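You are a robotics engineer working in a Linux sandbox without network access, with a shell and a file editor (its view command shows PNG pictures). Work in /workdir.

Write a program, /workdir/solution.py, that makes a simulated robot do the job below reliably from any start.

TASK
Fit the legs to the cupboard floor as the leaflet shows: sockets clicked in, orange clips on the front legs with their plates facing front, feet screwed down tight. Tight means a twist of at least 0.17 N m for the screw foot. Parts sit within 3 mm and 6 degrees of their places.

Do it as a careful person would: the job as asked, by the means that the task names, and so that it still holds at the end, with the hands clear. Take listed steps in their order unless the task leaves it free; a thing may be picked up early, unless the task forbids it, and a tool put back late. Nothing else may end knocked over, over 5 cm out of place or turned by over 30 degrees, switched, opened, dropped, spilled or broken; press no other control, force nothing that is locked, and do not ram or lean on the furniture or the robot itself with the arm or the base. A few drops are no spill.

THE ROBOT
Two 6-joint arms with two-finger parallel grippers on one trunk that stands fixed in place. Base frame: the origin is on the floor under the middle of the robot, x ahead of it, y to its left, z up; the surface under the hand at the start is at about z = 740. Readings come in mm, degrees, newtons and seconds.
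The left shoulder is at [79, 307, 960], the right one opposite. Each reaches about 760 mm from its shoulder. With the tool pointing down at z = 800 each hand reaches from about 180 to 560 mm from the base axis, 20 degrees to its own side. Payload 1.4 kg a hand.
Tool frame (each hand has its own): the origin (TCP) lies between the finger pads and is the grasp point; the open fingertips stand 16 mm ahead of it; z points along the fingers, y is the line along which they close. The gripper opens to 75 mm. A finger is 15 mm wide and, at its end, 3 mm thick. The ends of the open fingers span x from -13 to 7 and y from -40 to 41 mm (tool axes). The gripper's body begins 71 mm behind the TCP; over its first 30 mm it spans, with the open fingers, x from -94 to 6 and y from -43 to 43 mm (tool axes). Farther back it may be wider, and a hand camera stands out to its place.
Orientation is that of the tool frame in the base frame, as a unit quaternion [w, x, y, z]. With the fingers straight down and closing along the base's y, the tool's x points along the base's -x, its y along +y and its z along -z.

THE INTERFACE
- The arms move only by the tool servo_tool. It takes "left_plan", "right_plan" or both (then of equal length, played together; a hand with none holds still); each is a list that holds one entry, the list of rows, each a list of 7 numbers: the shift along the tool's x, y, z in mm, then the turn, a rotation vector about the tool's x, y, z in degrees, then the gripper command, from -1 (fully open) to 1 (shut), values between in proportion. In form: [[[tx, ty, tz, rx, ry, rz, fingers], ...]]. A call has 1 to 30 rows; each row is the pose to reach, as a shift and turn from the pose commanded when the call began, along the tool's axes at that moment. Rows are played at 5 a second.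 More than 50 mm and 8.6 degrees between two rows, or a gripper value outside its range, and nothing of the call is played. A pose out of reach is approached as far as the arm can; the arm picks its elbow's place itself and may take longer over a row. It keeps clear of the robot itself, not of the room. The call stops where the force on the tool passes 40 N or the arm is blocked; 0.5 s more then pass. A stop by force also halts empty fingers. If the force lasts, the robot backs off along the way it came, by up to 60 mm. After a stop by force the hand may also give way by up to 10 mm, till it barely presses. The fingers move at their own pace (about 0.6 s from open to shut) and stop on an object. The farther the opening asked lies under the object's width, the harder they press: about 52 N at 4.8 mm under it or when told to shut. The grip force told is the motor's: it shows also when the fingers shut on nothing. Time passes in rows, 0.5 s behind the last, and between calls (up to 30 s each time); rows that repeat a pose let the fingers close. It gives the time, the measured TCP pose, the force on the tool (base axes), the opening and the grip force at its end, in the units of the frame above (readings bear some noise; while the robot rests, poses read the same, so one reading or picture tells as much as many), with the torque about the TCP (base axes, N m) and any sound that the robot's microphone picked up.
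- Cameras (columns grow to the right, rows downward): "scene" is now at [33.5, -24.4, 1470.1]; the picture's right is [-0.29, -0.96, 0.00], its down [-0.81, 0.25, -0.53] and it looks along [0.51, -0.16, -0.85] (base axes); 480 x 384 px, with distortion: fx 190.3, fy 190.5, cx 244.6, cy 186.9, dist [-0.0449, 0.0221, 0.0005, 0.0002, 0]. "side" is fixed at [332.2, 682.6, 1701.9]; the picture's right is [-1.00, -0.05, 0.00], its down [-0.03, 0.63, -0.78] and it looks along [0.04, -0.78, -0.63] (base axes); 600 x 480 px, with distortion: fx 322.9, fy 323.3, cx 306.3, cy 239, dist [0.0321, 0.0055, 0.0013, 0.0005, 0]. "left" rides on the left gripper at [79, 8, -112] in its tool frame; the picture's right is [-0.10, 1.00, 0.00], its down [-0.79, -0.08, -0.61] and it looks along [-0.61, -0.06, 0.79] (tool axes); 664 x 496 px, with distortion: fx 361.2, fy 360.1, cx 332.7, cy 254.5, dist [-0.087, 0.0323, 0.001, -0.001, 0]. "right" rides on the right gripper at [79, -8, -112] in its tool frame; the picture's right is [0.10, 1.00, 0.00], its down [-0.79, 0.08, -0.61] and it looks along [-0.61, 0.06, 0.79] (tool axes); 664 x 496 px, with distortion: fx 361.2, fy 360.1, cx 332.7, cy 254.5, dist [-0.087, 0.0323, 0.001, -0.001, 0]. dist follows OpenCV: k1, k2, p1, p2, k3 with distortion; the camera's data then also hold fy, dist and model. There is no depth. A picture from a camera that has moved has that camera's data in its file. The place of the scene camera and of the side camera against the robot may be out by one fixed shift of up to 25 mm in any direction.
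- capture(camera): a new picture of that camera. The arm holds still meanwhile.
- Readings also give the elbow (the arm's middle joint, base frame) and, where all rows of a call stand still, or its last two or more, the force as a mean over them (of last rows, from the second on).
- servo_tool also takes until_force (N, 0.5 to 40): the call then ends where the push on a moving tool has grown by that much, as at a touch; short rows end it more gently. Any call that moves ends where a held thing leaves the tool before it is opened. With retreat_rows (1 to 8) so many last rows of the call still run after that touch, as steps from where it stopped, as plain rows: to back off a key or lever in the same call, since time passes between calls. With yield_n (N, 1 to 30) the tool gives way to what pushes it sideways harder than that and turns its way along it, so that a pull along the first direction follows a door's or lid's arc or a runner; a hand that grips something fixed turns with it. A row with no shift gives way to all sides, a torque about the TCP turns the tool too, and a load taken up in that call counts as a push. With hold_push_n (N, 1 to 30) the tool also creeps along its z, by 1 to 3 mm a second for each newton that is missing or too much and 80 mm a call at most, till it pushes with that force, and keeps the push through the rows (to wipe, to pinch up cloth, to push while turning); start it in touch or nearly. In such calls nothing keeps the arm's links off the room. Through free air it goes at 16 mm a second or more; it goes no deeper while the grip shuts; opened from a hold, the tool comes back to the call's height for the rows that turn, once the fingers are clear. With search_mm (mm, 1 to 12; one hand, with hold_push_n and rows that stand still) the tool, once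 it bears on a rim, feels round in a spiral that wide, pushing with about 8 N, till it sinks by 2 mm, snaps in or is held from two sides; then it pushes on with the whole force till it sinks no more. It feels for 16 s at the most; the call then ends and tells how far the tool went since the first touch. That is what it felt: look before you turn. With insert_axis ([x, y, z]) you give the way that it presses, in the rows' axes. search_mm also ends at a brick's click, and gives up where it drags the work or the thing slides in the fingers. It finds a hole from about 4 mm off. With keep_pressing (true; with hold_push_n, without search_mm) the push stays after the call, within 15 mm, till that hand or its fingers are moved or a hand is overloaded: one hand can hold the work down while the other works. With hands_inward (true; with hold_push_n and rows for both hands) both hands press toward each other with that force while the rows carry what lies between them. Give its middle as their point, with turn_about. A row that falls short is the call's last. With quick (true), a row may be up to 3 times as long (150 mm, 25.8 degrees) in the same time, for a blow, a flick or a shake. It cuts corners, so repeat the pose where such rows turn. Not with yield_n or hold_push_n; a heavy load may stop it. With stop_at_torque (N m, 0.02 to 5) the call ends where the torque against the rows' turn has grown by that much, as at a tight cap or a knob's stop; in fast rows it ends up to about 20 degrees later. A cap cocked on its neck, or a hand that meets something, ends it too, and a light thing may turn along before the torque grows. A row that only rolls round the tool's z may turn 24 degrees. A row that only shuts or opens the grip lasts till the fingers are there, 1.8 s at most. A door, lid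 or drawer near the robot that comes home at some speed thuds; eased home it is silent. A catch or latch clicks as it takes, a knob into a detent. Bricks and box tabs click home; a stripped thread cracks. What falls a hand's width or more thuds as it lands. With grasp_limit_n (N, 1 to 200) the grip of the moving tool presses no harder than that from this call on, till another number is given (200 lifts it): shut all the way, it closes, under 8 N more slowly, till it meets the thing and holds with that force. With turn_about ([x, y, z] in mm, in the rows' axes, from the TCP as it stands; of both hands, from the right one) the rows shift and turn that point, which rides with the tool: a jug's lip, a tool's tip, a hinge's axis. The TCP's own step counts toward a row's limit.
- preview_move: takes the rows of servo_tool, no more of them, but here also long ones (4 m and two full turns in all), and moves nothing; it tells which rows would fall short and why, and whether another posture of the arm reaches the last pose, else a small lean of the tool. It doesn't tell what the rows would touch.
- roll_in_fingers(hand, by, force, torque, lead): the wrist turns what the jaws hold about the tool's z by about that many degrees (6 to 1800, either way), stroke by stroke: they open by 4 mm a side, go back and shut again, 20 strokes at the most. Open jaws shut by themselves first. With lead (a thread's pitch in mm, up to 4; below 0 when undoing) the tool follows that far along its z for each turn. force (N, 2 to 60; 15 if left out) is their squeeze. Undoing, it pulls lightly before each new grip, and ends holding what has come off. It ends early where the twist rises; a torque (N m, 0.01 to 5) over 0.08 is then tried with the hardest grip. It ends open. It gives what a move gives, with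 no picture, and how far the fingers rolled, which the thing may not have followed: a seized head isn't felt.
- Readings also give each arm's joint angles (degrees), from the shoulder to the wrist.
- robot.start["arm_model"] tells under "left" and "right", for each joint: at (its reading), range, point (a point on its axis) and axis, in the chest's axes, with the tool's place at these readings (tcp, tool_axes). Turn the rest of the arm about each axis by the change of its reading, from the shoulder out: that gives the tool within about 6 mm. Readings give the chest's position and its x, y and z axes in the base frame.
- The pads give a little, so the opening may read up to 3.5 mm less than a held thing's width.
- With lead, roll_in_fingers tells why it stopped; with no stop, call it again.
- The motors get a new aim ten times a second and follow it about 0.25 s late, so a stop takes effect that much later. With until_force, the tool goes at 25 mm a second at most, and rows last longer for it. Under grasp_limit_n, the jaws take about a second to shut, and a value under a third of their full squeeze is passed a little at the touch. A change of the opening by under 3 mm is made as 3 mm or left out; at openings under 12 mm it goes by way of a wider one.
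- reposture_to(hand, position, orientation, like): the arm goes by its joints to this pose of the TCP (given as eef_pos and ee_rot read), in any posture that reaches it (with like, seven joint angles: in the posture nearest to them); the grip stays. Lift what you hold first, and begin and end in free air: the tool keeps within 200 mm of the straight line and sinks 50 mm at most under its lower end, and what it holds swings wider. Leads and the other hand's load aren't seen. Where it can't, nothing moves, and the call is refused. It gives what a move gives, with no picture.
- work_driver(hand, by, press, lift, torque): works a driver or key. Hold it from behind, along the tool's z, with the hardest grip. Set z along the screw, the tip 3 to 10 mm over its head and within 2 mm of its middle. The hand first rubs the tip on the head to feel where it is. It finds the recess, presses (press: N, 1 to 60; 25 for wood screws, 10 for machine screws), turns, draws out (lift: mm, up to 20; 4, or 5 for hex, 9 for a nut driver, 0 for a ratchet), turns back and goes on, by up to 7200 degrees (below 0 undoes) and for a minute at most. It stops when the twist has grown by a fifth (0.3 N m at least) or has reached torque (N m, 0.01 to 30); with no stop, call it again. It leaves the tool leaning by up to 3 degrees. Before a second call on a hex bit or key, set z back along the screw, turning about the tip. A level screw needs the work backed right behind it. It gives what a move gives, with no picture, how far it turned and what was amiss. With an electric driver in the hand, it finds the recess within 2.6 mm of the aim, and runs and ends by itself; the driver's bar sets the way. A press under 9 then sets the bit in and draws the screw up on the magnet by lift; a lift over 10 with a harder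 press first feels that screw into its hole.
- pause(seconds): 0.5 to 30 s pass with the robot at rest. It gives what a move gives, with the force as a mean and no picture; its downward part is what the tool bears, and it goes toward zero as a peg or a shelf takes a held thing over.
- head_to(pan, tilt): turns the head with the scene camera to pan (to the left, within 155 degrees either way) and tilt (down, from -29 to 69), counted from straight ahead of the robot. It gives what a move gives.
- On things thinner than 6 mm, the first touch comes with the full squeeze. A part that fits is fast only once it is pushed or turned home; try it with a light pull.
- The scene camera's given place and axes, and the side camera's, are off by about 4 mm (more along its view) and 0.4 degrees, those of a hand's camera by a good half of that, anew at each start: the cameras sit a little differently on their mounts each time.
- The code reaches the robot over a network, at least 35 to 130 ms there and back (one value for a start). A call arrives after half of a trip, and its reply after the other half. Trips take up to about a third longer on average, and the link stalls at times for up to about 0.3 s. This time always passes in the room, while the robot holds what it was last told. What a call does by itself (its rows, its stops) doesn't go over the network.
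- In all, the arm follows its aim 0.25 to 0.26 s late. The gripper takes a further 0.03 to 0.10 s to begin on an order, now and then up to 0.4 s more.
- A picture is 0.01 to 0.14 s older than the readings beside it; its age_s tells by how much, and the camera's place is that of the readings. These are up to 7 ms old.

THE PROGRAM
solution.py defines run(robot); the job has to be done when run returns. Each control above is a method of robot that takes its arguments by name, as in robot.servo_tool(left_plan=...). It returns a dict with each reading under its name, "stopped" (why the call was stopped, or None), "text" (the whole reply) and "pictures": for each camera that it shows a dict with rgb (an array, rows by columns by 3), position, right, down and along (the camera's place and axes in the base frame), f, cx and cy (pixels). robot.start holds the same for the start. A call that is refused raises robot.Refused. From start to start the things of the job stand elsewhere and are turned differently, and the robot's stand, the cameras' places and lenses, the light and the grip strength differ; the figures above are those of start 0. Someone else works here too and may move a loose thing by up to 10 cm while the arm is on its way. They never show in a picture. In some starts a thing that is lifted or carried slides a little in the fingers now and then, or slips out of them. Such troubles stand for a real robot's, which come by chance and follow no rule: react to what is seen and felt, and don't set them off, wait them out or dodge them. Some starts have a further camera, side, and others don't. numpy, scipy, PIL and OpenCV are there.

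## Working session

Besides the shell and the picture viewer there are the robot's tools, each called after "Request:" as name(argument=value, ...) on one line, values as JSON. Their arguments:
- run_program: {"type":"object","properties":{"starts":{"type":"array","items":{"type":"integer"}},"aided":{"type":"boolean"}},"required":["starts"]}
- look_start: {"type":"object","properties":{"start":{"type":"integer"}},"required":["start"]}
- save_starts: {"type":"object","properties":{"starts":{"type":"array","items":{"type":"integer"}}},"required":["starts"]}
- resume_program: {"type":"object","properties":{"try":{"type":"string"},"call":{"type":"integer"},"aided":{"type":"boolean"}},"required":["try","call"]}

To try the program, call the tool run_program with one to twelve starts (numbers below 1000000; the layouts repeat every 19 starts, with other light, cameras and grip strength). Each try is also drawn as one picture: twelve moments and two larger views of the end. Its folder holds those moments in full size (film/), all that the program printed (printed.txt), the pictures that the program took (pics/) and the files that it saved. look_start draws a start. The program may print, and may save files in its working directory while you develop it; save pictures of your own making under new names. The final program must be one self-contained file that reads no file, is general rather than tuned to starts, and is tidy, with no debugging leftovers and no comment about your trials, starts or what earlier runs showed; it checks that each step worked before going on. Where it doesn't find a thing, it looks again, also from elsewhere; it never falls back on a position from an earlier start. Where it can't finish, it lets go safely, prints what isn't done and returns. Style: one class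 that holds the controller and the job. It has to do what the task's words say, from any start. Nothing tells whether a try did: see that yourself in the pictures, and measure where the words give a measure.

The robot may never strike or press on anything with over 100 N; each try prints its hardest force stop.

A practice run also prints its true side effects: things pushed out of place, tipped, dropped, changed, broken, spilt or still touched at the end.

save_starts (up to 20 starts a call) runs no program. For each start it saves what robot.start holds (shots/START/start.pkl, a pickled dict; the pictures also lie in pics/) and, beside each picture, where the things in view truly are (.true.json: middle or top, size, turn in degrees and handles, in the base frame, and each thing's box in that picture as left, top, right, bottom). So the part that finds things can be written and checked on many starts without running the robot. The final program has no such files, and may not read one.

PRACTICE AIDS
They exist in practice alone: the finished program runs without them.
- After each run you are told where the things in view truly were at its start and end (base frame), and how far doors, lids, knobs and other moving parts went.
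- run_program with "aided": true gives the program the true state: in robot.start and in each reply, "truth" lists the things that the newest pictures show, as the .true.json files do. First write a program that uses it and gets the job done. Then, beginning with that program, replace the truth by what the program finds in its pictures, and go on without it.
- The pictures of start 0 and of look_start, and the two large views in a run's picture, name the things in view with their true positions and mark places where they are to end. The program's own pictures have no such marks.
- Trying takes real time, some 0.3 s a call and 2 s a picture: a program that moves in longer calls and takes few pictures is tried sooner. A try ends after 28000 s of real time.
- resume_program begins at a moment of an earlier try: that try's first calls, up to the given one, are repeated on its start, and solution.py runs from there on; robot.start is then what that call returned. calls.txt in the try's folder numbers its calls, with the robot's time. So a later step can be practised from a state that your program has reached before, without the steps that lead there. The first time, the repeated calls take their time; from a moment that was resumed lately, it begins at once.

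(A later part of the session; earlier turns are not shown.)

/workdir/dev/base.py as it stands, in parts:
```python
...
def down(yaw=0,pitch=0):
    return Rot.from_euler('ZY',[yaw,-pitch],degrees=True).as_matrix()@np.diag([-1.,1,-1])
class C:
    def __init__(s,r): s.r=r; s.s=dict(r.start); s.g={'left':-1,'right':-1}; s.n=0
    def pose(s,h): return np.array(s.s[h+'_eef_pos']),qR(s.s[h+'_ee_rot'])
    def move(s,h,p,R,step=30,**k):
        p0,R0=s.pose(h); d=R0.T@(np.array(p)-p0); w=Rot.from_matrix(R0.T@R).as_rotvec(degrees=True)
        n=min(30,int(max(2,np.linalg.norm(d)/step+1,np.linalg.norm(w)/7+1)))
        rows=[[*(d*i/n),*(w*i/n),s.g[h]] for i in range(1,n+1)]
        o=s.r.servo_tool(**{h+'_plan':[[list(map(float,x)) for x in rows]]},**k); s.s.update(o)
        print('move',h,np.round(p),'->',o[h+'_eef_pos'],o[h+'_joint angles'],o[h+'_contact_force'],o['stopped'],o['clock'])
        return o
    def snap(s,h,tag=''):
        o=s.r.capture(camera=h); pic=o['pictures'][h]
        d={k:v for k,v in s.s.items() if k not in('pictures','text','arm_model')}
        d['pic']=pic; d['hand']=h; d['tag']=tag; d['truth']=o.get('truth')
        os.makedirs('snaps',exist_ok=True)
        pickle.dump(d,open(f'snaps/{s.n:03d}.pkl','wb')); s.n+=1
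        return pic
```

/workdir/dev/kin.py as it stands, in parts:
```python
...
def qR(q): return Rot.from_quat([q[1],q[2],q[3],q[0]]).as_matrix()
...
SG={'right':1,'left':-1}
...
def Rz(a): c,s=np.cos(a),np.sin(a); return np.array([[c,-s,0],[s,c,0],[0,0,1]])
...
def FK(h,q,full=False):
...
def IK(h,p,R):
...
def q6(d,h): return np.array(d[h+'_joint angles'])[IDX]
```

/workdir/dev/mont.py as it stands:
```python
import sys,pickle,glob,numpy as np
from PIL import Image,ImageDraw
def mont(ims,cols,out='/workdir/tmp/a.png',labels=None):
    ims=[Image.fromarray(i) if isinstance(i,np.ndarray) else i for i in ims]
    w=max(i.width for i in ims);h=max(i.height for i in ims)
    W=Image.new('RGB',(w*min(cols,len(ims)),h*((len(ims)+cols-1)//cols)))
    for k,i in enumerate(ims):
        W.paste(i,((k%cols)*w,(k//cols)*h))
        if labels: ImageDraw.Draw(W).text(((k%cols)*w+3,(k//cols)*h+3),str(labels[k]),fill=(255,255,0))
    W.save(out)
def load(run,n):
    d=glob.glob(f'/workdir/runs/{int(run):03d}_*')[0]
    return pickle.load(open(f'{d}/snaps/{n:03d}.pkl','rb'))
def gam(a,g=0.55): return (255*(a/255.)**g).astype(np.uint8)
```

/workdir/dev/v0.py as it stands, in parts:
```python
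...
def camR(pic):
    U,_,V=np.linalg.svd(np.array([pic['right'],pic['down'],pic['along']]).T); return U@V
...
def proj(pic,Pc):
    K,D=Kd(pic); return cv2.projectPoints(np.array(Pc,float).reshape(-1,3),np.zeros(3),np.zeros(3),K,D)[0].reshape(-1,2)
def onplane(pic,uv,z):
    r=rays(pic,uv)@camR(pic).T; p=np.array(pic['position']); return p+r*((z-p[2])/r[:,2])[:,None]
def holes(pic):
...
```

```bash
cd /workdir; sed -i 's#^def load(run,n):#def load(run,n,st="*"):#; s#{int(run):03d}_\*#{int(run):03d}_start{st}#' dev/mont.py
sed -i "s#^class C:#LOG=open('log.txt','a',buffering=1)\ndef log(*a): print(*a,file=LOG)\nclass C:#; s#        print('move'#        log('move'#" dev/base.py
cat > dev/cal0.py <<'E'
import sys; sys.path.insert(0,'/workdir/dev')
from kin import *; from mont import *; from v0 import *
from scipy.optimize import least_squares
np.set_printoptions(precision=2,suppress=True,linewidth=170)
H=np.array([[sx*105+dx,sy*80+dy,0] for sx in(-1,1) for sy in(-1,1) for dx in(-16,16) for dy in(-16,16)],float)
def data(st):
    out=[]
    for n in range(52):
        d=load(5,n,st);pic=d['pic'];b=[t for t in d['truth'] if t['name']=='cupboard floor']
        if not b: continue
        b=b[0];W=H@Rz(np.radians(b['yaw'])).T+b['centre']+[0,0,9]
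        h=holes(pic);P=onplane(pic,h[:,:2],758)
        best=None
        for i in range(len(P)):
            for j in range(16):
                t=W[j]-P[i]
                if np.linalg.norm(t)>40: continue
                D=np.linalg.norm(P[:,None]+t-W[None],axis=2);sc=np.clip(12-D.min(1),0,None).sum()
                if best is None or sc>best[0]: best=(sc,D)
        if best is None: continue
        D=best[1];m=D.min(1)<12
        K,dc=Kd(pic)
        for it in range(2):
            X=W[D.argmin(1)[m]];uv=h[m,:2].copy()
            if len(X)<7: break
            _,r,t=cv2.solvePnP(X,uv,K,dc,flags=cv2.SOLVEPNP_SQPNP)
            r,t=cv2.solvePnPRefineLM(X,uv,K,dc,r,t)
            D=np.linalg.norm(h[:,None,:2]-cv2.projectPoints(W,r,t,K,dc)[0].reshape(1,-1,2),axis=2);m=D.min(1)<3
        if len(X)<7: continue
        Rc=cv2.Rodrigues(r)[0].T;pc=-Rc@t.ravel()
        d.update(X=X,uv=uv,Rc=Rc,pc=pc,rms=np.sqrt((D.min(1)[m]**2).mean()),n=n,b=b); del pic['rgb']
        out.append(d)
    return out
if __name__=='__main__':
    A={st:data(st) for st in (5,7,14)}
    pickle.dump(A,open('tmp/cal.pkl','wb'))
    for d in A[5][::2]:
        h=d['hand'];pic=d['pic'];R=qR(d[h+'_ee_rot']);dR=d['Rc']@camR(pic).T
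        tcp=d['pc']+dR@(np.array(d[h+'_eef_pos'])-pic['position'])
        print(d['n'],h[0],len(d['X']),'%.2f'%d['rms'],q6(d,h).round(),Rot.from_matrix(dR).as_rotvec(degrees=True),tcp-d[h+'_eef_pos'])
E
python3 dev/cal0.py
```

```text
0 l 12 0.10 [ 64.  21. 102.  43. 119.  63.] [-1.77 -2.32  1.8 ] [-8.26 -9.56  2.14]
2 l 12 0.07 [ 59.  11. 112.  36. 103.  30.] [-1.27 -2.04  2.37] [-8.51 -7.72  1.7 ]
4 l 15 0.06 [ 43.   4. 104.  61.  83. -30.] [-0.25 -2.23  2.14] [-8.69 -4.64  1.24]
6 l 10 0.07 [ 42.  -4. 125.  34.  84. -12.] [-0.64 -1.86  2.32] [-8.34 -4.51  2.64]
8 l 13 0.08 [46. 32. 83. 65. 83. 99.] [ 0.39 -2.38  1.91] [-2.52 -5.63 -0.76]
10 l 12 0.06 [ 40.  13. 106.  44.  83. -22.] [-0.25 -2.04  2.21] [-8.23 -4.8   2.  ]
12 l 11 0.05 [ 53.  38.  72.  67. 102.  83.] [-0.6  -2.65  1.8 ] [-4.86 -8.66  0.23]
15 l 11 0.05 [ 47. -10. 146.  10.  89.  -1.] [-1.16 -1.56  2.42] [-7.65 -4.64  3.46]
18 l 12 0.05 [ 58.  10. 108.  42. 104.  34.] [-1.32 -2.15  2.31] [-7.56 -7.59  2.14]
21 l 10 0.07 [47. 32. 85. 50. 88. -8.] [-0.5  -2.1   2.13] [-8.03 -5.77  1.1 ]
24 l 12 0.11 [ 58.  28.  93.  44. 105.  45.] [-1.13 -2.31  2.07] [-7.88 -8.6   0.79]
26 r 12 0.08 [ 42.  36.  80.  66.  97. 100.] [-0.37 -0.74  1.15] [-4.41  1.25 -2.38]
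28 r 12 0.06 [52. 10. 93. 61. 99. 30.] [-0.31 -0.66  0.83] [-3.87  1.17 -1.65]
30 r 13 0.07 [ 57.  27.  82.  72. 105.  93.] [-0.2  -0.79  0.96] [-3.18  0.55 -1.92]
32 r 12 0.08 [42. 38. 61. 79. 90. 23.] [-0.27 -0.77  1.13] [-5.44  3.05 -2.47]
34 r 15 0.08 [37. 29. 93. 62. 83. 58.] [-0.2  -1.02  1.15] [-4.29  1.96 -3.24]
36 r 12 0.07 [45. 30. 76. 74. 91. 92.] [-0.4  -0.89  0.94] [-3.93  0.41 -3.07]
38 r 12 0.10 [ 47.  35.  83.  64. 102. 100.] [-0.51 -0.72  1.06] [-4.19  0.52 -2.66]
40 r 12 0.09 [ 46.  31.  88.  63. 101.  95.] [-0.43 -0.68  1.12] [-4.51  1.14 -2.62]
42 r 12 0.09 [50. 11. 91. 67. 90. -0.] [-0.3  -0.57  0.78] [-4.34  1.6  -1.7 ]
44 r 10 0.07 [51. 28. 96. 54. 95. 66.] [-0.2  -0.76  0.9 ] [-3.02  0.4  -2.55]
46 r 12 0.08 [44. 17. 96. 58. 93. 15.] [-0.36 -0.65  0.8 ] [-4.3   1.57 -2.21]
48 r 13 0.10 [ 62.  22. 105.  42. 114.  64.] [-0.37 -0.59  0.84] [-3.22  0.85 -1.79]
50 r 12 0.10 [46. 25. 94. 46. 93. 12.] [-0.51 -0.64  0.68] [-4.09  1.37 -2.28]/workdir/dev/v0.py:28: RuntimeWarning: invalid value encountered in scalar divide
  out.append([(wgt*xx).sum()/wgt.sum(),(wgt*yy).sum()/wgt.sum(),wgt.sum()])
```

```bash
cd /workdir; cat > dev/cal1.py <<'E'
import sys; sys.path.insert(0,'/workdir/dev')
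from kin import *; from v0 import *
from scipy.optimize import least_squares
np.set_printoptions(precision=2,suppress=True,linewidth=170)
A=pickle.load(open('tmp/cal.pkl','rb'))
def grav(h,q):
    P,ax,Rs=FK(h,q,True)
    ms=[(1,1.5,(P[1]+P[2])/2),(2,1.0,(P[2]+P[3])/2),(3,.45,P[3]*.5+P[4]*.5),(4,.4,P[4]),(5,.7,P[4]+Rs[5]@[-8,0,-70])]
    return np.array([sum(np.cross(c-P[j],[0,0,-9.81*m])@ax[j] for k,m,c in ms if k>=j) for j in range(6)])/1000
def fit(st,use):
    D=[d for d in A[st] if len(d['X'])>=9]
    mount={}
    for h in SG:
        L=[d for d in D if d['hand']==h]
        mount[h]=(np.mean([qR(d[h+'_ee_rot']).T@(d['pic']['position']-np.array(d[h+'_eef_pos'])) for d in L],0),Rot.from_matrix([qR(d[h+'_ee_rot']).T@camR(d['pic']) for d in L]).mean().as_matrix())
    for d in D:
        h=d['hand'];pic=d['pic'];R=camR(pic)@mount[h][1].T;p=pic['position']-R@mount[h][0]
        d['q']=IK(h,p,R);d['g']=grav(h,d['q'])
        P,ax,_=FK(h,d['q'],True)
        d['tq']=np.array([ax[j]@(np.array(d[h+'_ft_torque'])+np.cross(P[6]-P[j],d[h+'_contact_force'])/1000) for j in range(6)])
    N=36
    sig=np.r_[[3]*6,[3]*3,[.4]*3,[1]*6,[1]*6,[1]*6,[3]*3,[1]*3]*np.r_[[1]*12,[use[0]]*6,[use[1]]*6,[use[2]]*6,[use[3]]*6]+1e-6
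    def res(x,raw=False):
        out=[]
        for d in D:
            h=d['hand'];y=x[3:3+N] if h=='left' else x[3+N:]
            q=d['q']+y[:6]+y[12:18]*d['g']+y[18:24]*np.sin(np.radians(d['q']))+y[24:30]*np.cos(np.radians(d['q']))
            p,R=FK(h,q);pc=p+R@(mount[h][0]+y[6:9])+y[30:33];Rc=Rot.from_rotvec(y[33:36]*[1,1,0],degrees=True).as_matrix()@R@Rot.from_rotvec(y[9:12],degrees=True).as_matrix()@mount[h][1]
            B=Rz(np.radians(x[2]));c=np.array(d['b']['centre'])
            pt=B@(d['pc']-c)+c+[x[0],x[1],0];Rt=B@d['Rc']
            out.append(np.r_[pc-pt,Rot.from_matrix(Rc@Rt.T).as_rotvec(degrees=True)])
        out=np.array(out)
        if raw: return out
        return np.r_[(out/[.5,.5,.5,.1,.1,.1]).ravel(),x[:3]/.3,x[3:]/np.r_[sig,sig]]
    r=least_squares(res,np.zeros(3+2*N),x_scale=np.r_[.3,.3,.3,sig,sig])
    o=res(r.x,True)
    print(st,use,'rms',o.std(0),'board',r.x[:3])
    for y in(r.x[3:3+N],r.x[3+N:]): print('   off',y[:6],'cam',y[6:12],*[y[12+6*k:18+6*k] for k in range(4) if use[k]])
    return D,o
if __name__=='__main__':
  for st in A:
    for use in [(0,0,0,0),(1,0,0,0),(1,1,1,0),(1,0,0,1)]: fit(st,use)
E
python3 dev/cal1.py
```

```text
5 (0, 0, 0, 0) rms [0.71 0.64 0.77 0.14 0.13 0.12] board [ 4.16 -1.08 -0.57]
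   off [ 1.36 -0.68  1.24 -2.24  1.86  2.6 ] cam [ 0.76 -2.01 -1.63 -0.16 -0.18  0.03]
   off [ 0.47 -0.3   0.58 -0.45  0.82  0.03] cam [-0.92  0.98  1.79 -0.09 -0.02 -0.03]
5 (1, 0, 0, 0) rms [0.72 0.78 0.47 0.14 0.1  0.12] board [ 3.5  -0.92 -0.57]
   off [ 1.42 -1.56  2.73 -2.09  1.85  2.66] cam [ 0.98 -2.04 -0.05 -0.18 -0.18  0.03] [ 0.    0.07 -0.3   0.7   0.62  0.  ]
   off [ 0.58 -1.11  0.36 -0.26  0.8   0.14] cam [-0.98  0.93  3.32 -0.05 -0.04 -0.03] [-0.    0.07  0.02  0.76  0.81  0.02]
5 (1, 1, 1, 0) rms [0.69 0.7  0.48 0.13 0.1  0.11] board [ 3.02 -0.55 -0.54]
   off [ 2.13 -2.27  4.29 -2.23  1.93  2.62] cam [ 0.8  -2.4   0.02 -0.21 -0.19  0.05] [ 0.    0.14 -0.65  1.33  0.18  0.  ] [-0.07 -0.79  0.64 -0.05 -0.09  0.15] [-1.02  0.29  0.39 -0.09 -0.02  0.06]
   off [ 0.6  -2.33  1.86 -0.73  1.1   0.13] cam [-0.81  1.13  2.82 -0.07 -0.08 -0.04] [-0.    0.14 -0.25  1.06 -0.01  0.02] [-0.11 -0.54  0.02  0.29 -0.29  0.02] [0.17 0.98 0.26 0.21 0.47 0.05]
5 (1, 0, 0, 1) rms [0.59 0.38 0.37 0.06 0.06 0.11] board [ 0.16 -0.01 -0.24]
   off [ 0.49 -0.27 -0.54 -1.12  1.53  2.13] cam [ 0.34 -1.67 -1.81 -0.12 -0.16  0.03] [0.   0.03 0.05 0.33 0.98 0.  ] [-10.48  -0.88  -3.19  -0.14  -0.46  -0.  ]
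   off [ 0.22 -0.58 -0.32 -0.03  0.74 -0.54] cam [-0.92  0.54  2.83 -0.16 -0.07 -0.03] [-0.    0.05  0.08  0.61  1.02  0.02] [-5.73  1.86 -0.54  0.06 -0.09  0.  ]
7 (0, 0, 0, 0) rms [0.67 0.53 1.03 0.09 0.13 0.11] board [ 3.25 -2.3  -1.93]
   off [ 1.52 -1.18  1.88 -2.86  0.63  0.15] cam [ 1.69  2.19 -2.73  0.04 -0.07 -0.08]
   off [-2.21 -0.19  0.42  1.94 -1.99  2.54] cam [0.52 0.9  2.18 0.   0.11 0.01]
7 (1, 0, 0, 0) rms [0.65 0.74 0.53 0.1  0.08 0.12] board [ 2.32 -1.72 -1.84]
   off [ 1.55 -2.28  4.97 -2.54  0.63  0.28] cam [ 2.05  2.16 -0.46  0.04 -0.07 -0.08] [-0.    0.09 -0.62  1.23  1.19 -0.01]
   off [-2.05 -0.55 -0.19  2.09 -2.05  2.61] cam [0.46 0.77 3.41 0.06 0.06 0.02] [0.   0.03 0.09 0.58 1.02 0.01]
7 (1, 1, 1, 0) rms [0.57 0.62 0.48 0.09 0.07 0.12] board [ 1.83 -0.93 -1.82]
   off [ 2.32 -2.15  5.81 -2.82  0.89  0.04] cam [ 1.95  1.9  -1.49  0.04 -0.13 -0.07] [-0.   -0.02 -0.76  2.51 -0.11 -0.03] [-0.44  0.46  0.44  0.2  -0.28  0.14] [-0.75  0.45  0.66 -0.63  0.53  0.23]
   off [-1.53 -1.63 -1.56  1.36 -1.81  2.73] cam [0.19 0.68 3.01 0.06 0.02 0.02] [0.   0.1  0.28 0.55 0.32 0.  ] [-0.63 -0.1   0.41  0.63 -0.23  0.  ] [ 0.21  0.71 -0.16  0.34  0.48 -0.01]
7 (1, 0, 0, 1) rms [0.49 0.39 0.3  0.07 0.07 0.11] board [ 0.09  0.01 -0.78]
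   off [ 0.27 -0.72  0.34 -1.94  0.41  0.09] cam [ 1.47  2.2  -0.29  0.01 -0.07 -0.08] [ 0.    0.04 -0.01  0.69  1.06 -0.01] [-11.99  -0.44  -0.5    0.01  -0.25  -0.  ]
   off [-1.3  -0.72  0.77  2.19 -2.1   2.3 ] cam [ 0.59  0.44  3.38 -0.01  0.06  0.02] [ 0.    0.03 -0.06  0.66  1.31  0.01] [ 3.25 -0.83 -0.13  0.07 -0.14  0.  ]
14 (0, 0, 0, 0) rms [1.11 1.77 2.08 0.66 0.24 0.19] board [-0.96 -1.15 -0.55]
   off [ 1.63 -0.03  2.12 -2.22  2.16 -1.95] cam [ 0.81  1.6  -5.88 -0.38 -0.58 -0.02]
   off [-0.38  1.17 -1.3   3.56  1.9   1.4 ] cam [ 2.29  1.02 -4.95  0.12  0.2  -0.02]
14 (1, 0, 0, 0) rms [1.17 1.72 2.   0.56 0.26 0.22] board [-0.32 -0.97 -0.6 ]
   off [ 1.57  0.45 -2.16 -2.53  2.51 -2.04] cam [ 0.55  1.56 -9.22 -0.08 -0.51 -0.02] [ 0.   -0.03  0.92 -2.35 -4.59 -0.04]
   off [-0.41  1.76 -3.52  3.67  1.76  1.42] cam [ 2.2   0.81 -4.24  0.23  0.02 -0.01] [ 0.   -0.05  0.37  0.62 -0.29  0.01]
14 (1, 1, 1, 0) rms [0.98 1.46 1.38 0.42 0.26 0.17] board [ 0.13 -0.78 -0.59]
   off [ -4.45  -7.22   7.87 -10.32  -4.61  -1.87] cam [-0.4   2.07 -3.95 -0.23 -0.19 -0.05] [ 0.    0.5  -0.47  1.89  1.79 -0.03] [ 6.2  -1.09 -3.75  8.86  7.09 -0.07] [ 2.46  3.6  -2.01  1.12 -3.93 -0.26]
   off [-0.6   0.9  -4.74  3.45  1.38  1.5 ] cam [ 2.02  0.55 -4.77  0.19  0.01  0.  ] [ 0.    0.05  0.67 -0.19 -0.37 -0.01] [-0.37 -0.29 -0.41  0.11  0.4  -0.12] [ 0.65  0.31 -0.49  0.45  0.11 -0.09]
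14 (1, 0, 0, 1) rms [1.18 1.52 1.72 0.51 0.24 0.21] board [-0.02 -0.01 -0.28]
   off [ 0.69  1.68 -4.22  2.27  1.68 -2.58] cam [  0.13   2.38 -13.    -0.21  -0.24  -0.05] [-0.   -0.06  0.77 -2.22 -0.63 -0.04] [ -2.59  -5.21 -13.68  -1.82  -2.72   0.  ]
   off [-0.51 -0.28 -0.36  3.66  1.7   0.99] cam [ 1.83 -0.16 -5.15  0.01  0.15  0.02] [0.   0.04 0.06 0.82 0.39 0.01] [ 4.27  6.49 -2.71  0.03 -0.35  0.  ]
```

```bash
cd /workdir; cat > dev/cal2.py <<'E'
from cal1 import *
for st in A: A[st]=[d for d in A[st] if d['rms']<0.2]
for st in A:
    D,o=fit(st,(1,0,0,2))
    for h in SG:
        idx=[i for i,d in enumerate(D) if d['hand']==h]
        # joint-space residual
        E=[];S=[];T=[]
        for i in idx:
            d=D[i];P,ax,_=FK(h,d['q'],True);pc=np.array(d['pic']['position'])
            J=np.array([np.r_[np.cross(ax[j],pc-P[j])*np.pi/180,ax[j]] for j in range(6)]).T
            E.append(-np.linalg.solve(J,o[i]));S.append(IK(h,*d['want'])-d['q']);T.append(d['tq'])
        E,S,T=map(np.array,(E,S,T))
        print(h,'std',E.std(0),'corr tq',np.array([np.corrcoef(E[:,j],T[:,j])[0,1] for j in range(6)]),'lag',S.std(0),'tq',T.std(0))
E
cd dev; sed -i "s#open('tmp/cal.pkl'#open('/workdir/tmp/cal.pkl'#" cal1.py; python3 cal2.py
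```

```text
5 (1, 0, 0, 2) rms [0.59 0.39 0.37 0.06 0.06 0.11] board [ 0.04  0.   -0.1 ]
   off [ 0.31 -0.26 -0.62 -1.07  1.54  2.1 ] cam [ 0.3  -1.64 -2.02 -0.12 -0.16  0.03] [0.   0.03 0.06 0.33 0.98 0.  ] [-11.61  -1.71  -3.61  -0.14  -0.45  -0.  ]
   off [ 0.33 -0.57 -0.35 -0.02  0.75 -0.56] cam [-0.92  0.52  2.77 -0.16 -0.07 -0.03] [-0.    0.05  0.08  0.6   1.01  0.02] [-5.31  1.26 -0.64  0.06 -0.08  0.  ]
right std [0.12 0.07 0.09 0.09 0.05 0.05] corr tq [ 0.29 -0.38  0.27 -0.43  0.16  0.43] lag [0.29 0.3  0.49 0.37 0.3  0.55] tq [0.26 0.56 1.32 0.97 0.11 0.17]
left std [0.12 0.07 0.11 0.1  0.09 0.11] corr tq [ 0.4  -0.3   0.04 -0.03 -0.14  0.3 ] lag [0.25 0.32 0.63 0.58 0.38 0.42] tq [0.23 0.46 1.4  1.04 0.11 0.13]
7 (1, 0, 0, 2) rms [0.49 0.39 0.3  0.07 0.07 0.11] board [ 0.02  0.01 -0.31]
   off [-0.22 -0.68  0.21 -1.93  0.41  0.07] cam [ 1.46  2.21 -0.3   0.01 -0.07 -0.08] [ 0.    0.04  0.    0.67  1.04 -0.01] [-14.37  -2.73  -0.5    0.01  -0.24   0.  ]
   off [-0.82 -0.74  0.81  2.19 -2.1   2.32] cam [ 0.58  0.44  3.39 -0.01  0.06  0.02] [-0.    0.04 -0.06  0.67  1.32  0.01] [ 6.08 -2.98 -0.17  0.07 -0.15  0.  ]
right std [0.09 0.08 0.12 0.1  0.06 0.05] corr tq [ 0.42 -0.46  0.42 -0.57  0.26  0.17] lag [0.25 0.34 0.64 0.5  0.27 0.3 ] tq [0.28 0.59 1.5  1.12 0.13 0.19]
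left std [0.12 0.08 0.13 0.11 0.07 0.09] corr tq [ 0.33 -0.13  0.1  -0.19  0.19  0.08] lag [0.28 0.3  0.55 0.4  0.28 0.34] tq [0.2  0.46 1.31 0.89 0.09 0.13]
14 (1, 0, 0, 2) rms [0.6  0.45 0.58 0.07 0.08 0.12] board [-0.   -0.01 -0.08]
   off [ 0.89 -0.18 -0.98  0.91  2.29 -2.3 ] cam [-0.32  2.26 -0.57 -0.04 -0.09 -0.05] [-0.    0.04  0.05  0.59  0.9  -0.01] [-4.41 -3.57 -5.47 -0.15 -0.65  0.  ]
   off [-0.36 -0.41 -0.12  3.78  1.72  0.95] cam [ 1.78 -0.24 -5.44 -0.    0.16  0.02] [0.   0.04 0.02 0.84 0.46 0.01] [ 5.4   6.07 -3.56  0.07 -0.38  0.  ]
right std [0.11 0.1  0.2  0.18 0.08 0.08] corr tq [ 0.03 -0.29  0.07 -0.17  0.45  0.11] lag [0.12 0.34 0.44 0.37 0.25 0.34] tq [0.24 0.56 1.51 1.14 0.1  0.2 ]
left std [0.08 0.1  0.16 0.13 0.06 0.12] corr tq [-0.35 -0.57  0.3  -0.1  -0.19 -0.05] lag [0.19 0.38 0.45 0.35 0.3  0.33] tq [0.16 0.5  1.39 1.04 0.08 0.17]
```

```bash
cd /workdir; cat > solution.py <<'E'
import sys; sys.path.insert(0,'/workdir/dev')
from base import *
from kin import *
def run(robot):
    c=C(robot); rec=[]
    def rp(h,p,R):
        q=Rot.from_matrix(R).as_quat(); o=robot.reposture_to(hand=h,position=list(map(float,p)),orientation=[q[3],q[0],q[1],q[2]]); c.s.update(o); return o
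    h='right'; p=np.array([420,-80,860.]); R=down(10,10); o=rp(h,p,R)
    def to(p2,R2,tag,n=1):
        nonlocal p,R
        d=R.T@(p2-p); w=Rot.from_matrix(R.T@R2).as_rotvec(degrees=True)
        o=robot.servo_tool(right_plan=[[[*map(float,d*i/n),*map(float,w*i/n),-1] for i in range(1,n+1)]]); p,R=p2,R2; c.s.update(o)
        rec.append((tag,p,R,{k:v for k,v in o.items() if k.startswith('right') or k=='clock'}))
    to(p,R,'0');to(p,R,'0')
    for a,tag in zip(np.eye(3),'xyz'):
        for s,n in((1,8),(-1,14),(1,6)):
            for i in range(n): to(p+a*s*0.7,R,tag)
    q=IK(h,p,R)
    for j in range(6):
        for s,n in((1,8),(-1,14),(1,6)):
            for i in range(n):
                q=q+np.eye(6)[j]*s*0.2; to(*FK(h,q),'j%d'%j)
    pickle.dump(rec,open('rec.pkl','wb'))
    # gripper shape
    rp('right',[380,-60,960],down(0,0))
    for yaw in(0,80):
        rp('right',[380,-60,960],down(yaw,0))
        rp('left',[340,70,1010],down(-85,50)); c.snap('left')
        rp('left',[380,70,1090],down(-85,45)); c.snap('left')
        rp('left',[300,70,1090],down(-85,45)); c.snap('left')
        rp('left',[300,200,1020],down(-85,45));
    rp('right',[400,-100,900],down(0,0))
    for g in(-1,-0.5,0,0.5,1):
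        o=robot.servo_tool(right_plan=[[[0,0,0,0,0,0,g]]*4]); c.s.update(o); c.snap('right')
E
```

```text
(no output)
```

Request:
run_program(starts=[13])

```text
start 13: the program crashed; ended at 204 s after 268 calls; force stops 0; side effects: none; picture: runs/006_start13/film.png
truly, at the start (base frame, mm): cupboard floor middle [429.0, -76.0, 749.0], turned -92.0 degrees; cabinet leg middle [230.0, -224.0, 786.0], turned -139.0 degrees; cabinet leg middle [235.0, -157.0, 786.0], turned -72.0 degrees; cabinet leg middle [356.0, -287.0, 786.0], turned -94.0 degrees; cabinet leg middle [527.0, -314.0, 786.0], turned -83.0 degrees; plinth clip middle [270.0, -315.0, 748.0], turned -56.0 degrees; plinth clip middle [422.0, -294.0, 748.0], turned -127.0 degrees; leg socket middle [244.0, 159.0, 757.0], turned -42.0 degrees; screw foot middle [252.0, 251.0, 756.0], turned -167.0 degrees; leg socket middle [350.0, 171.0, 757.0], turned -100.0 degrees; screw foot middle [362.0, 263.0, 756.0], turned -168.0 degrees; leg socket middle [443.0, 153.0, 757.0], turned -84.0 degrees; screw foot middle [550.0, 260.0, 756.0], turned -58.0 degrees; leg socket middle [528.0, 154.0, 757.0], turned -62.0 degrees; screw foot middle [442.0, 262.0, 756.0], turned 62.0 degrees; star knob middle [336.0, 440.0, 832.0], turned -90.0 degrees
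truly, at the end (base frame, mm): cupboard floor middle [429.0, -76.0, 749.0], turned -92.0 degrees; cabinet leg middle [230.0, -224.0, 786.0], turned -139.0 degrees; cabinet leg middle [235.0, -157.0, 786.0], turned -72.0 degrees; cabinet leg middle [356.0, -287.0, 786.0], turned -94.0 degrees; cabinet leg middle [527.0, -314.0, 786.0], turned -83.0 degrees; plinth clip middle [270.0, -315.0, 748.0], turned -56.0 degrees; plinth clip middle [422.0, -294.0, 748.0], turned -127.0 degrees; leg socket middle [244.0, 159.0, 757.0], turned -42.0 degrees; screw foot middle [252.0, 251.0, 756.0], turned -167.0 degrees; leg socket middle [350.0, 171.0, 757.0], turned -100.0 degrees; screw foot middle [362.0, 263.0, 756.0], turned -168.0 degrees; leg socket middle [443.0, 153.0, 757.0], turned -84.0 degrees; screw foot middle [550.0, 260.0, 756.0], turned -58.0 degrees; leg socket middle [528.0, 154.0, 757.0], turned -62.0 degrees; screw foot middle [442.0, 262.0, 756.0], turned 62.0 degrees; cupboard legs leaflet middle [744.0, -14.0, 873.0], turned -94.0 degrees
Traceback (most recent call last):
  File "solution.py", line 29, in run
    rp('left',[380,70,1090],down(-85,45)); c.snap('left')
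    ~~^^^^^^^^^^^^^^^^^^^^^^^^^^^^^^^^^^^
  File "solution.py", line 7, in rp
    q=Rot.from_matrix(R).as_quat(); o=robot.reposture_to(hand=h,position=list(map(float,p)),orientation=[q[3],q[0],q[1],q[2]]); c.s.update(o); return o
                                      ~~~~~~~~~~~~~~~~~~^^^^^^^^^^^^^^^^^^^^^^^^^^^^^^^^^^^^^^^^^^^^^^^^^^^^^^^^^^^^^^^^^^^^^^
Refused: it found no way there; nothing moved
```

```bash
cd /workdir; python3 - <<'E'
import sys; sys.path.insert(0,'/workdir/dev')
from kin import *; from mont import *
np.set_printoptions(precision=1,suppress=True,linewidth=220)
rec=pickle.load(open('runs/006_start13/rec.pkl','rb'))
print([r[3]['clock'] for r in rec[:5]])
for k,t in enumerate('xyz'):
    L=[r for r in rec if r[0]==t]; p0=rec[0][1]
    print(t,'cmd ',np.array([r[1][k]-p0[k] for r in L]));print(t,'meas',np.array([r[3]['right_eef_pos'][k]-p0[k] for r in L]))
q0=IK('right',rec[0][1],rec[0][2])
for j in range(6):
    L=[r for r in rec if r[0]=='j%d'%j]
    if j==0: print('cmd  ',np.array([IK('right',r[1],r[2])[j]-q0[j] for r in L]))
    print(j,'meas',np.array([q6(r[3],'right')[j]-q0[j] for r in L]))
print(np.array([r[3]['right_eef_pos'] for r in rec[-8:]]).T)
mont([gam(load(6,0)['pic']['rgb'][::-1,::-1])],1)
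E
```

```text
[1.8, 2.5, 3.3, 4.0, 4.8]
x cmd  [ 0.7  1.4  2.1  2.8  3.5  4.2  4.9  5.6  4.9  4.2  3.5  2.8  2.1  1.4  0.7  0.  -0.7 -1.4 -2.1 -2.8 -3.5 -4.2 -3.5 -2.8 -2.1 -1.4 -0.7  0. ]
x meas [ 0.1  1.   1.9  2.8  4.   3.9  4.7  5.5  4.9  3.6  3.3  3.3  1.8  1.   0.3 -0.5 -1.4 -1.8 -2.5 -3.1 -4.2 -5.3 -5.1 -3.1 -2.9 -2.1 -1.1 -0.3]
y cmd  [ 0.7  1.4  2.1  2.8  3.5  4.2  4.9  5.6  4.9  4.2  3.5  2.8  2.1  1.4  0.7  0.  -0.7 -1.4 -2.1 -2.8 -3.5 -4.2 -3.5 -2.8 -2.1 -1.4 -0.7  0. ]
y meas [ 1.2  2.2  2.   3.1  4.1  4.1  5.8  5.9  5.9  5.   4.8  3.3  2.8  2.3  1.8  0.2 -0.5 -0.5 -1.8 -2.3 -2.3 -4.  -4.  -2.4 -2.5 -1.4 -0.6 -0.6]
z cmd  [ 0.7  1.4  2.1  2.8  3.5  4.2  4.9  5.6  4.9  4.2  3.5  2.8  2.1  1.4  0.7  0.  -0.7 -1.4 -2.1 -2.8 -3.5 -4.2 -3.5 -2.8 -2.1 -1.4 -0.7  0. ]
z meas [ 0.8  1.5  2.1  2.   2.9  3.2  3.5  4.7  4.5  4.5  3.9  3.3  2.6  1.5  1.4  1.4  0.3  0.2 -1.2 -1.3 -2.5 -3.8 -4.  -3.9 -3.9 -2.4 -1.7 -1.6]
cmd   [ 0.2  0.4  0.6  0.8  1.   1.2  1.4  1.6  1.4  1.2  1.   0.8  0.6  0.4  0.2  0.  -0.2 -0.4 -0.6 -0.8 -1.  -1.2 -1.  -0.8 -0.6 -0.4 -0.2  0. ]
0 meas [ 0.2  0.3  0.6  0.8  0.9  1.2  1.4  1.6  1.4  1.2  1.   0.8  0.7  0.4  0.3 -0.  -0.1 -0.4 -0.5 -0.8 -1.  -1.1 -1.  -0.9 -0.6 -0.4 -0.3 -0. ]
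1 meas [ 0.   0.   0.3  0.8  0.8  0.8  1.5  1.5  1.5  1.5  1.2  0.7  0.7  0.7  0.1  0.1  0.2 -0.4 -0.6 -0.6 -1.1 -1.1 -1.1 -1.1 -0.9 -0.6 -0.6 -0.3]
2 meas [ 0.1  0.6  1.   0.9  1.   1.3  1.6  0.9  1.3  1.   1.   0.9  0.5 -0.2  0.5 -0.1 -0.5 -0.2 -0.6 -1.1 -1.2 -1.  -0.6 -0.3 -0.1 -0.   0.4 -0.5]
3 meas [ 0.2  0.1  0.3  0.3  1.3  1.   1.1  1.   1.1  1.1  1.2  1.1  0.7  0.7  0.1  0.1  0.3 -0.2 -0.2 -1.  -0.9 -0.8 -1.  -0.9 -1.1 -0.7 -0.6  0. ]
4 meas [-0.   0.6  0.6  0.6  1.2  1.2  1.2  1.8  1.4  1.4  1.4  0.8  0.8  0.8  0.2  0.2  0.2 -0.4 -0.4 -0.4 -0.7 -1.3 -1.3 -0.9 -0.9 -0.3 -0.3 -0.3]
5 meas [-0.1  0.3  0.3  0.3  0.9  0.9  1.3  1.3  1.3  1.3  1.3  0.8  0.8  0.4  0.4 -0.   0.1 -0.1 -0.5 -0.5 -0.9 -0.9 -0.9 -0.9 -0.4 -0.4 -0.4 -0. ]
[[420.1 420.1 420.1 420.1 420.2 420.2 420.3 420.3]
 [-81.  -81.  -81.  -81.  -80.2 -80.1 -80.3 -80.2]
 [859.9 859.9 859.9 859.9 860.2 860.2 860.4 860.5]]
```

View /workdir/tmp/a.png

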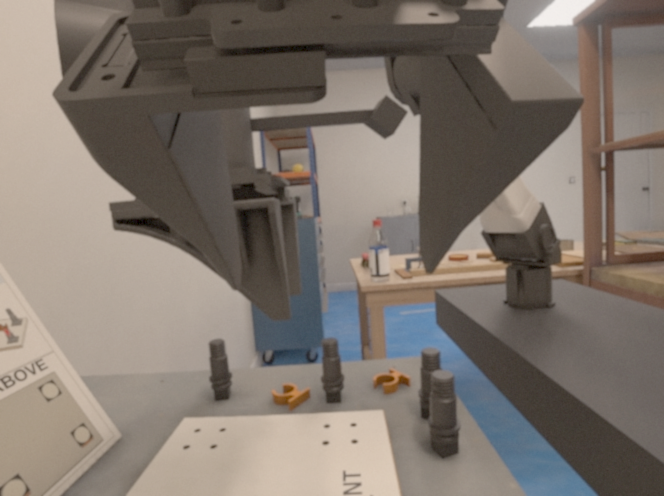

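```bash
cd /workdir; cat >> dev/base.py <<'E'
    def rp(s,h,p,R):
        q=Rot.from_matrix(R).as_quat()
        try: o=s.r.reposture_to(hand=h,position=list(map(float,p)),orientation=[q[3],q[0],q[1],q[2]])
        except s.r.Refused as e: print('refused',h,np.round(p),e); return None
        s.s.update(o); return o
    def grip(s,h,g,n=3,**k):
        s.g[h]=g; o=s.r.servo_tool(**{h+'_plan':[[[0,0,0,0,0,0,g]]*n]},**k); s.s.update(o); return o
E
cat > solution.py <<'E'
import sys; sys.path.insert(0,'/workdir/dev')
from base import *
from kin import *
def run(robot):
    c=C(robot)
    c.rp('left',[300,250,1000],down(0,0))
    c.rp('right',[400,-60,900],down(0,0))
    for g in(1,0.5,0,-0.5,-1):
        c.grip('right',g); c.snap('right')
    c.rp('right',[400,-60,800],down(0,0)); c.snap('right')
    c.rp('left',[400,130,930],down(-88,58)); c.snap('left')
    c.rp('left',[440,110,930],down(-88,58)); c.snap('left')
    c.rp('left',[360,110,930],down(-88,58)); c.snap('left')
    c.rp('left',[400,130,930],down(-88,58))
    c.rp('right',[400,-60,800],down(85,0)); c.snap('right'); c.snap('left')
    c.rp('right',[400,-60,800],down(40,0)); c.snap('left')
    c.rp('right',[400,-60,800],down(-40,0)); c.snap('left')
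    c.rp('left',[300,250,1000],down(0,0))
    c.rp('right',[400,-60,900],down(0,0))
    c.rp('right',[300,-400,1000],down(0,0))
    c.rp('left',[400,-60,900],down(-20,20))
    for g in(1,0.5,0,-0.5,-1):
        c.grip('left',g); c.snap('left')
    c.rp('left',[300,200,1050],down(-100,20)); c.snap('left')
E
```

```text
(no output)
```

Request:
run_program(starts=[13])

```text
start 13: the program ran to its end; ended at 31 s after 44 calls; force stops 0; side effects: none; picture: runs/007_start13/film.png
truly, at the start (base frame, mm): cupboard floor middle [429.0, -76.0, 749.0], turned -92.0 degrees; cabinet leg middle [230.0, -224.0, 786.0], turned -139.0 degrees; cabinet leg middle [235.0, -157.0, 786.0], turned -72.0 degrees; cabinet leg middle [356.0, -287.0, 786.0], turned -94.0 degrees; cabinet leg middle [527.0, -314.0, 786.0], turned -83.0 degrees; plinth clip middle [270.0, -315.0, 748.0], turned -56.0 degrees; plinth clip middle [422.0, -294.0, 748.0], turned -127.0 degrees; leg socket middle [244.0, 159.0, 757.0], turned -42.0 degrees; screw foot middle [252.0, 251.0, 756.0], turned -167.0 degrees; leg socket middle [350.0, 171.0, 757.0], turned -100.0 degrees; screw foot middle [362.0, 263.0, 756.0], turned -168.0 degrees; leg socket middle [443.0, 153.0, 757.0], turned -84.0 degrees; screw foot middle [550.0, 260.0, 756.0], turned -58.0 degrees; leg socket middle [528.0, 154.0, 757.0], turned -62.0 degrees; screw foot middle [442.0, 262.0, 756.0], turned 62.0 degrees; star knob middle [336.0, 440.0, 832.0], turned -90.0 degrees
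truly, at the end (base frame, mm): cupboard floor middle [429.0, -76.0, 749.0], turned -92.0 degrees; cabinet leg middle [230.0, -224.0, 786.0], turned -139.0 degrees; cabinet leg middle [235.0, -157.0, 786.0], turned -72.0 degrees; cabinet leg middle [356.0, -287.0, 786.0], turned -94.0 degrees; cabinet leg middle [527.0, -314.0, 786.0], turned -83.0 degrees; plinth clip middle [270.0, -315.0, 748.0], turned -56.0 degrees; plinth clip middle [422.0, -294.0, 748.0], turned -127.0 degrees; leg socket middle [244.0, 159.0, 757.0], turned -42.0 degrees; screw foot middle [252.0, 251.0, 756.0], turned -167.0 degrees; leg socket middle [350.0, 171.0, 757.0], turned -100.0 degrees; leg socket middle [443.0, 153.0, 757.0], turned -84.0 degrees; leg socket middle [528.0, 154.0, 757.0], turned -62.0 degrees; cupboard legs leaflet middle [744.0, -14.0, 873.0], turned -94.0 degrees
refused left [ 300  200 1050] it found no way there; nothing moved
```

```bash
cd /workdir; python3 -c "
import sys; sys.path.insert(0,'dev')
from mont import *
ims=[gam(load(7,n)['pic']['rgb'][::-1,::-1]) for n in [0,4,6,7,10,11]]
mont(ims,3,labels=[0,4,6,7,10,11])
print([load(7,n)['right_gripper_width'] for n in range(5)])
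"
```

```text
[0.0, 18.9, 37.0, 56.1, 75.0]
```

View /workdir/tmp/a.png

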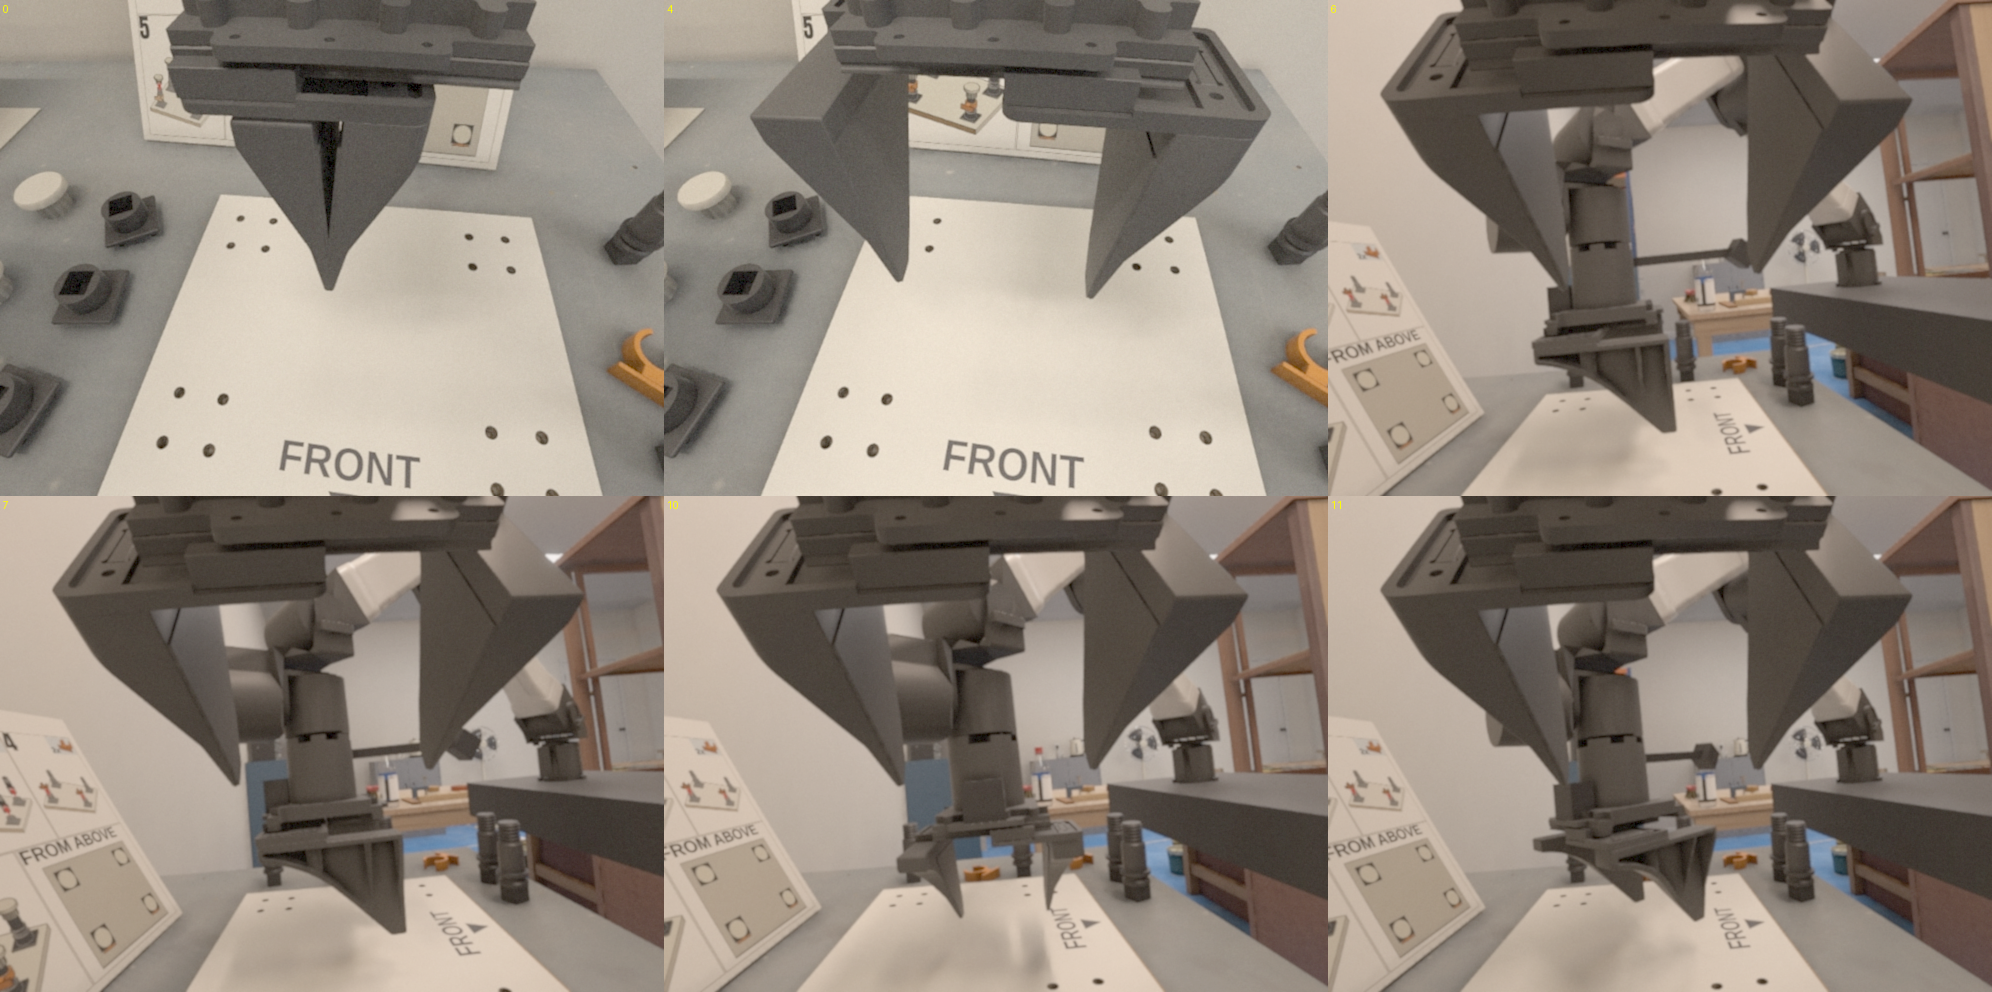

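```bash
cd /workdir; python3 - <<'E'
import sys; sys.path.insert(0,'/workdir/dev')
from kin import *; from mont import *; from v0 import *
np.set_printoptions(precision=1,suppress=True,linewidth=220)
def grid(n,plane,val,us,vs,crop,sc=3):
    d=load(7,n);pic=d['pic'];R=qR(d['right_ee_rot']);p=np.array(d['right_eef_pos'])
    im=cv2.resize(gam(pic['rgb']),None,fx=sc,fy=sc,interpolation=cv2.INTER_CUBIC)[::-1,::-1].copy()
    for u in us:
        for v in vs:
            P=[u,val,v] if plane=='y' else [val,u,v]
            uv=proj(pic,(p+R@P-pic['position'])@camR(pic))[0]
            x,y=((np.array([663,495])-uv+.5)*sc).astype(int)
            cv2.circle(im,(x,y),3 if u==0 and v==0 else 1,(255,0,0) if u%50==0 or v%50==0 else (255,255,0),-1)
    return im[crop[1]*sc:crop[3]*sc,crop[0]*sc:crop[2]*sc]
a=grid(7,'y',38,range(-150,101,10),range(-250,21,10),(190,130,520,460))
b=grid(10,'x',0,range(-100,101,10),range(-150,21,10),(190,130,520,460))
mont([a,b],2)
d=load(7,7);pic=d['pic']
for uv in [(469,287),(663,293)]:
    for z in (905,915,920): print(uv,z,onplane(pic,[(663-uv[0],495-uv[1])],z))
E
```

```text
(469, 287) 905 [[336.  -18.8 905. ]]
(469, 287) 915 [[395.9 129.4 915. ]]
(469, 287) 920 [[425.8 203.5 920. ]]
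(663, 293) 905 [[320.2 122.3 905. ]]
(663, 293) 915 [[388.9 191.7 915. ]]
(663, 293) 920 [[423.3 226.4 920. ]]
```

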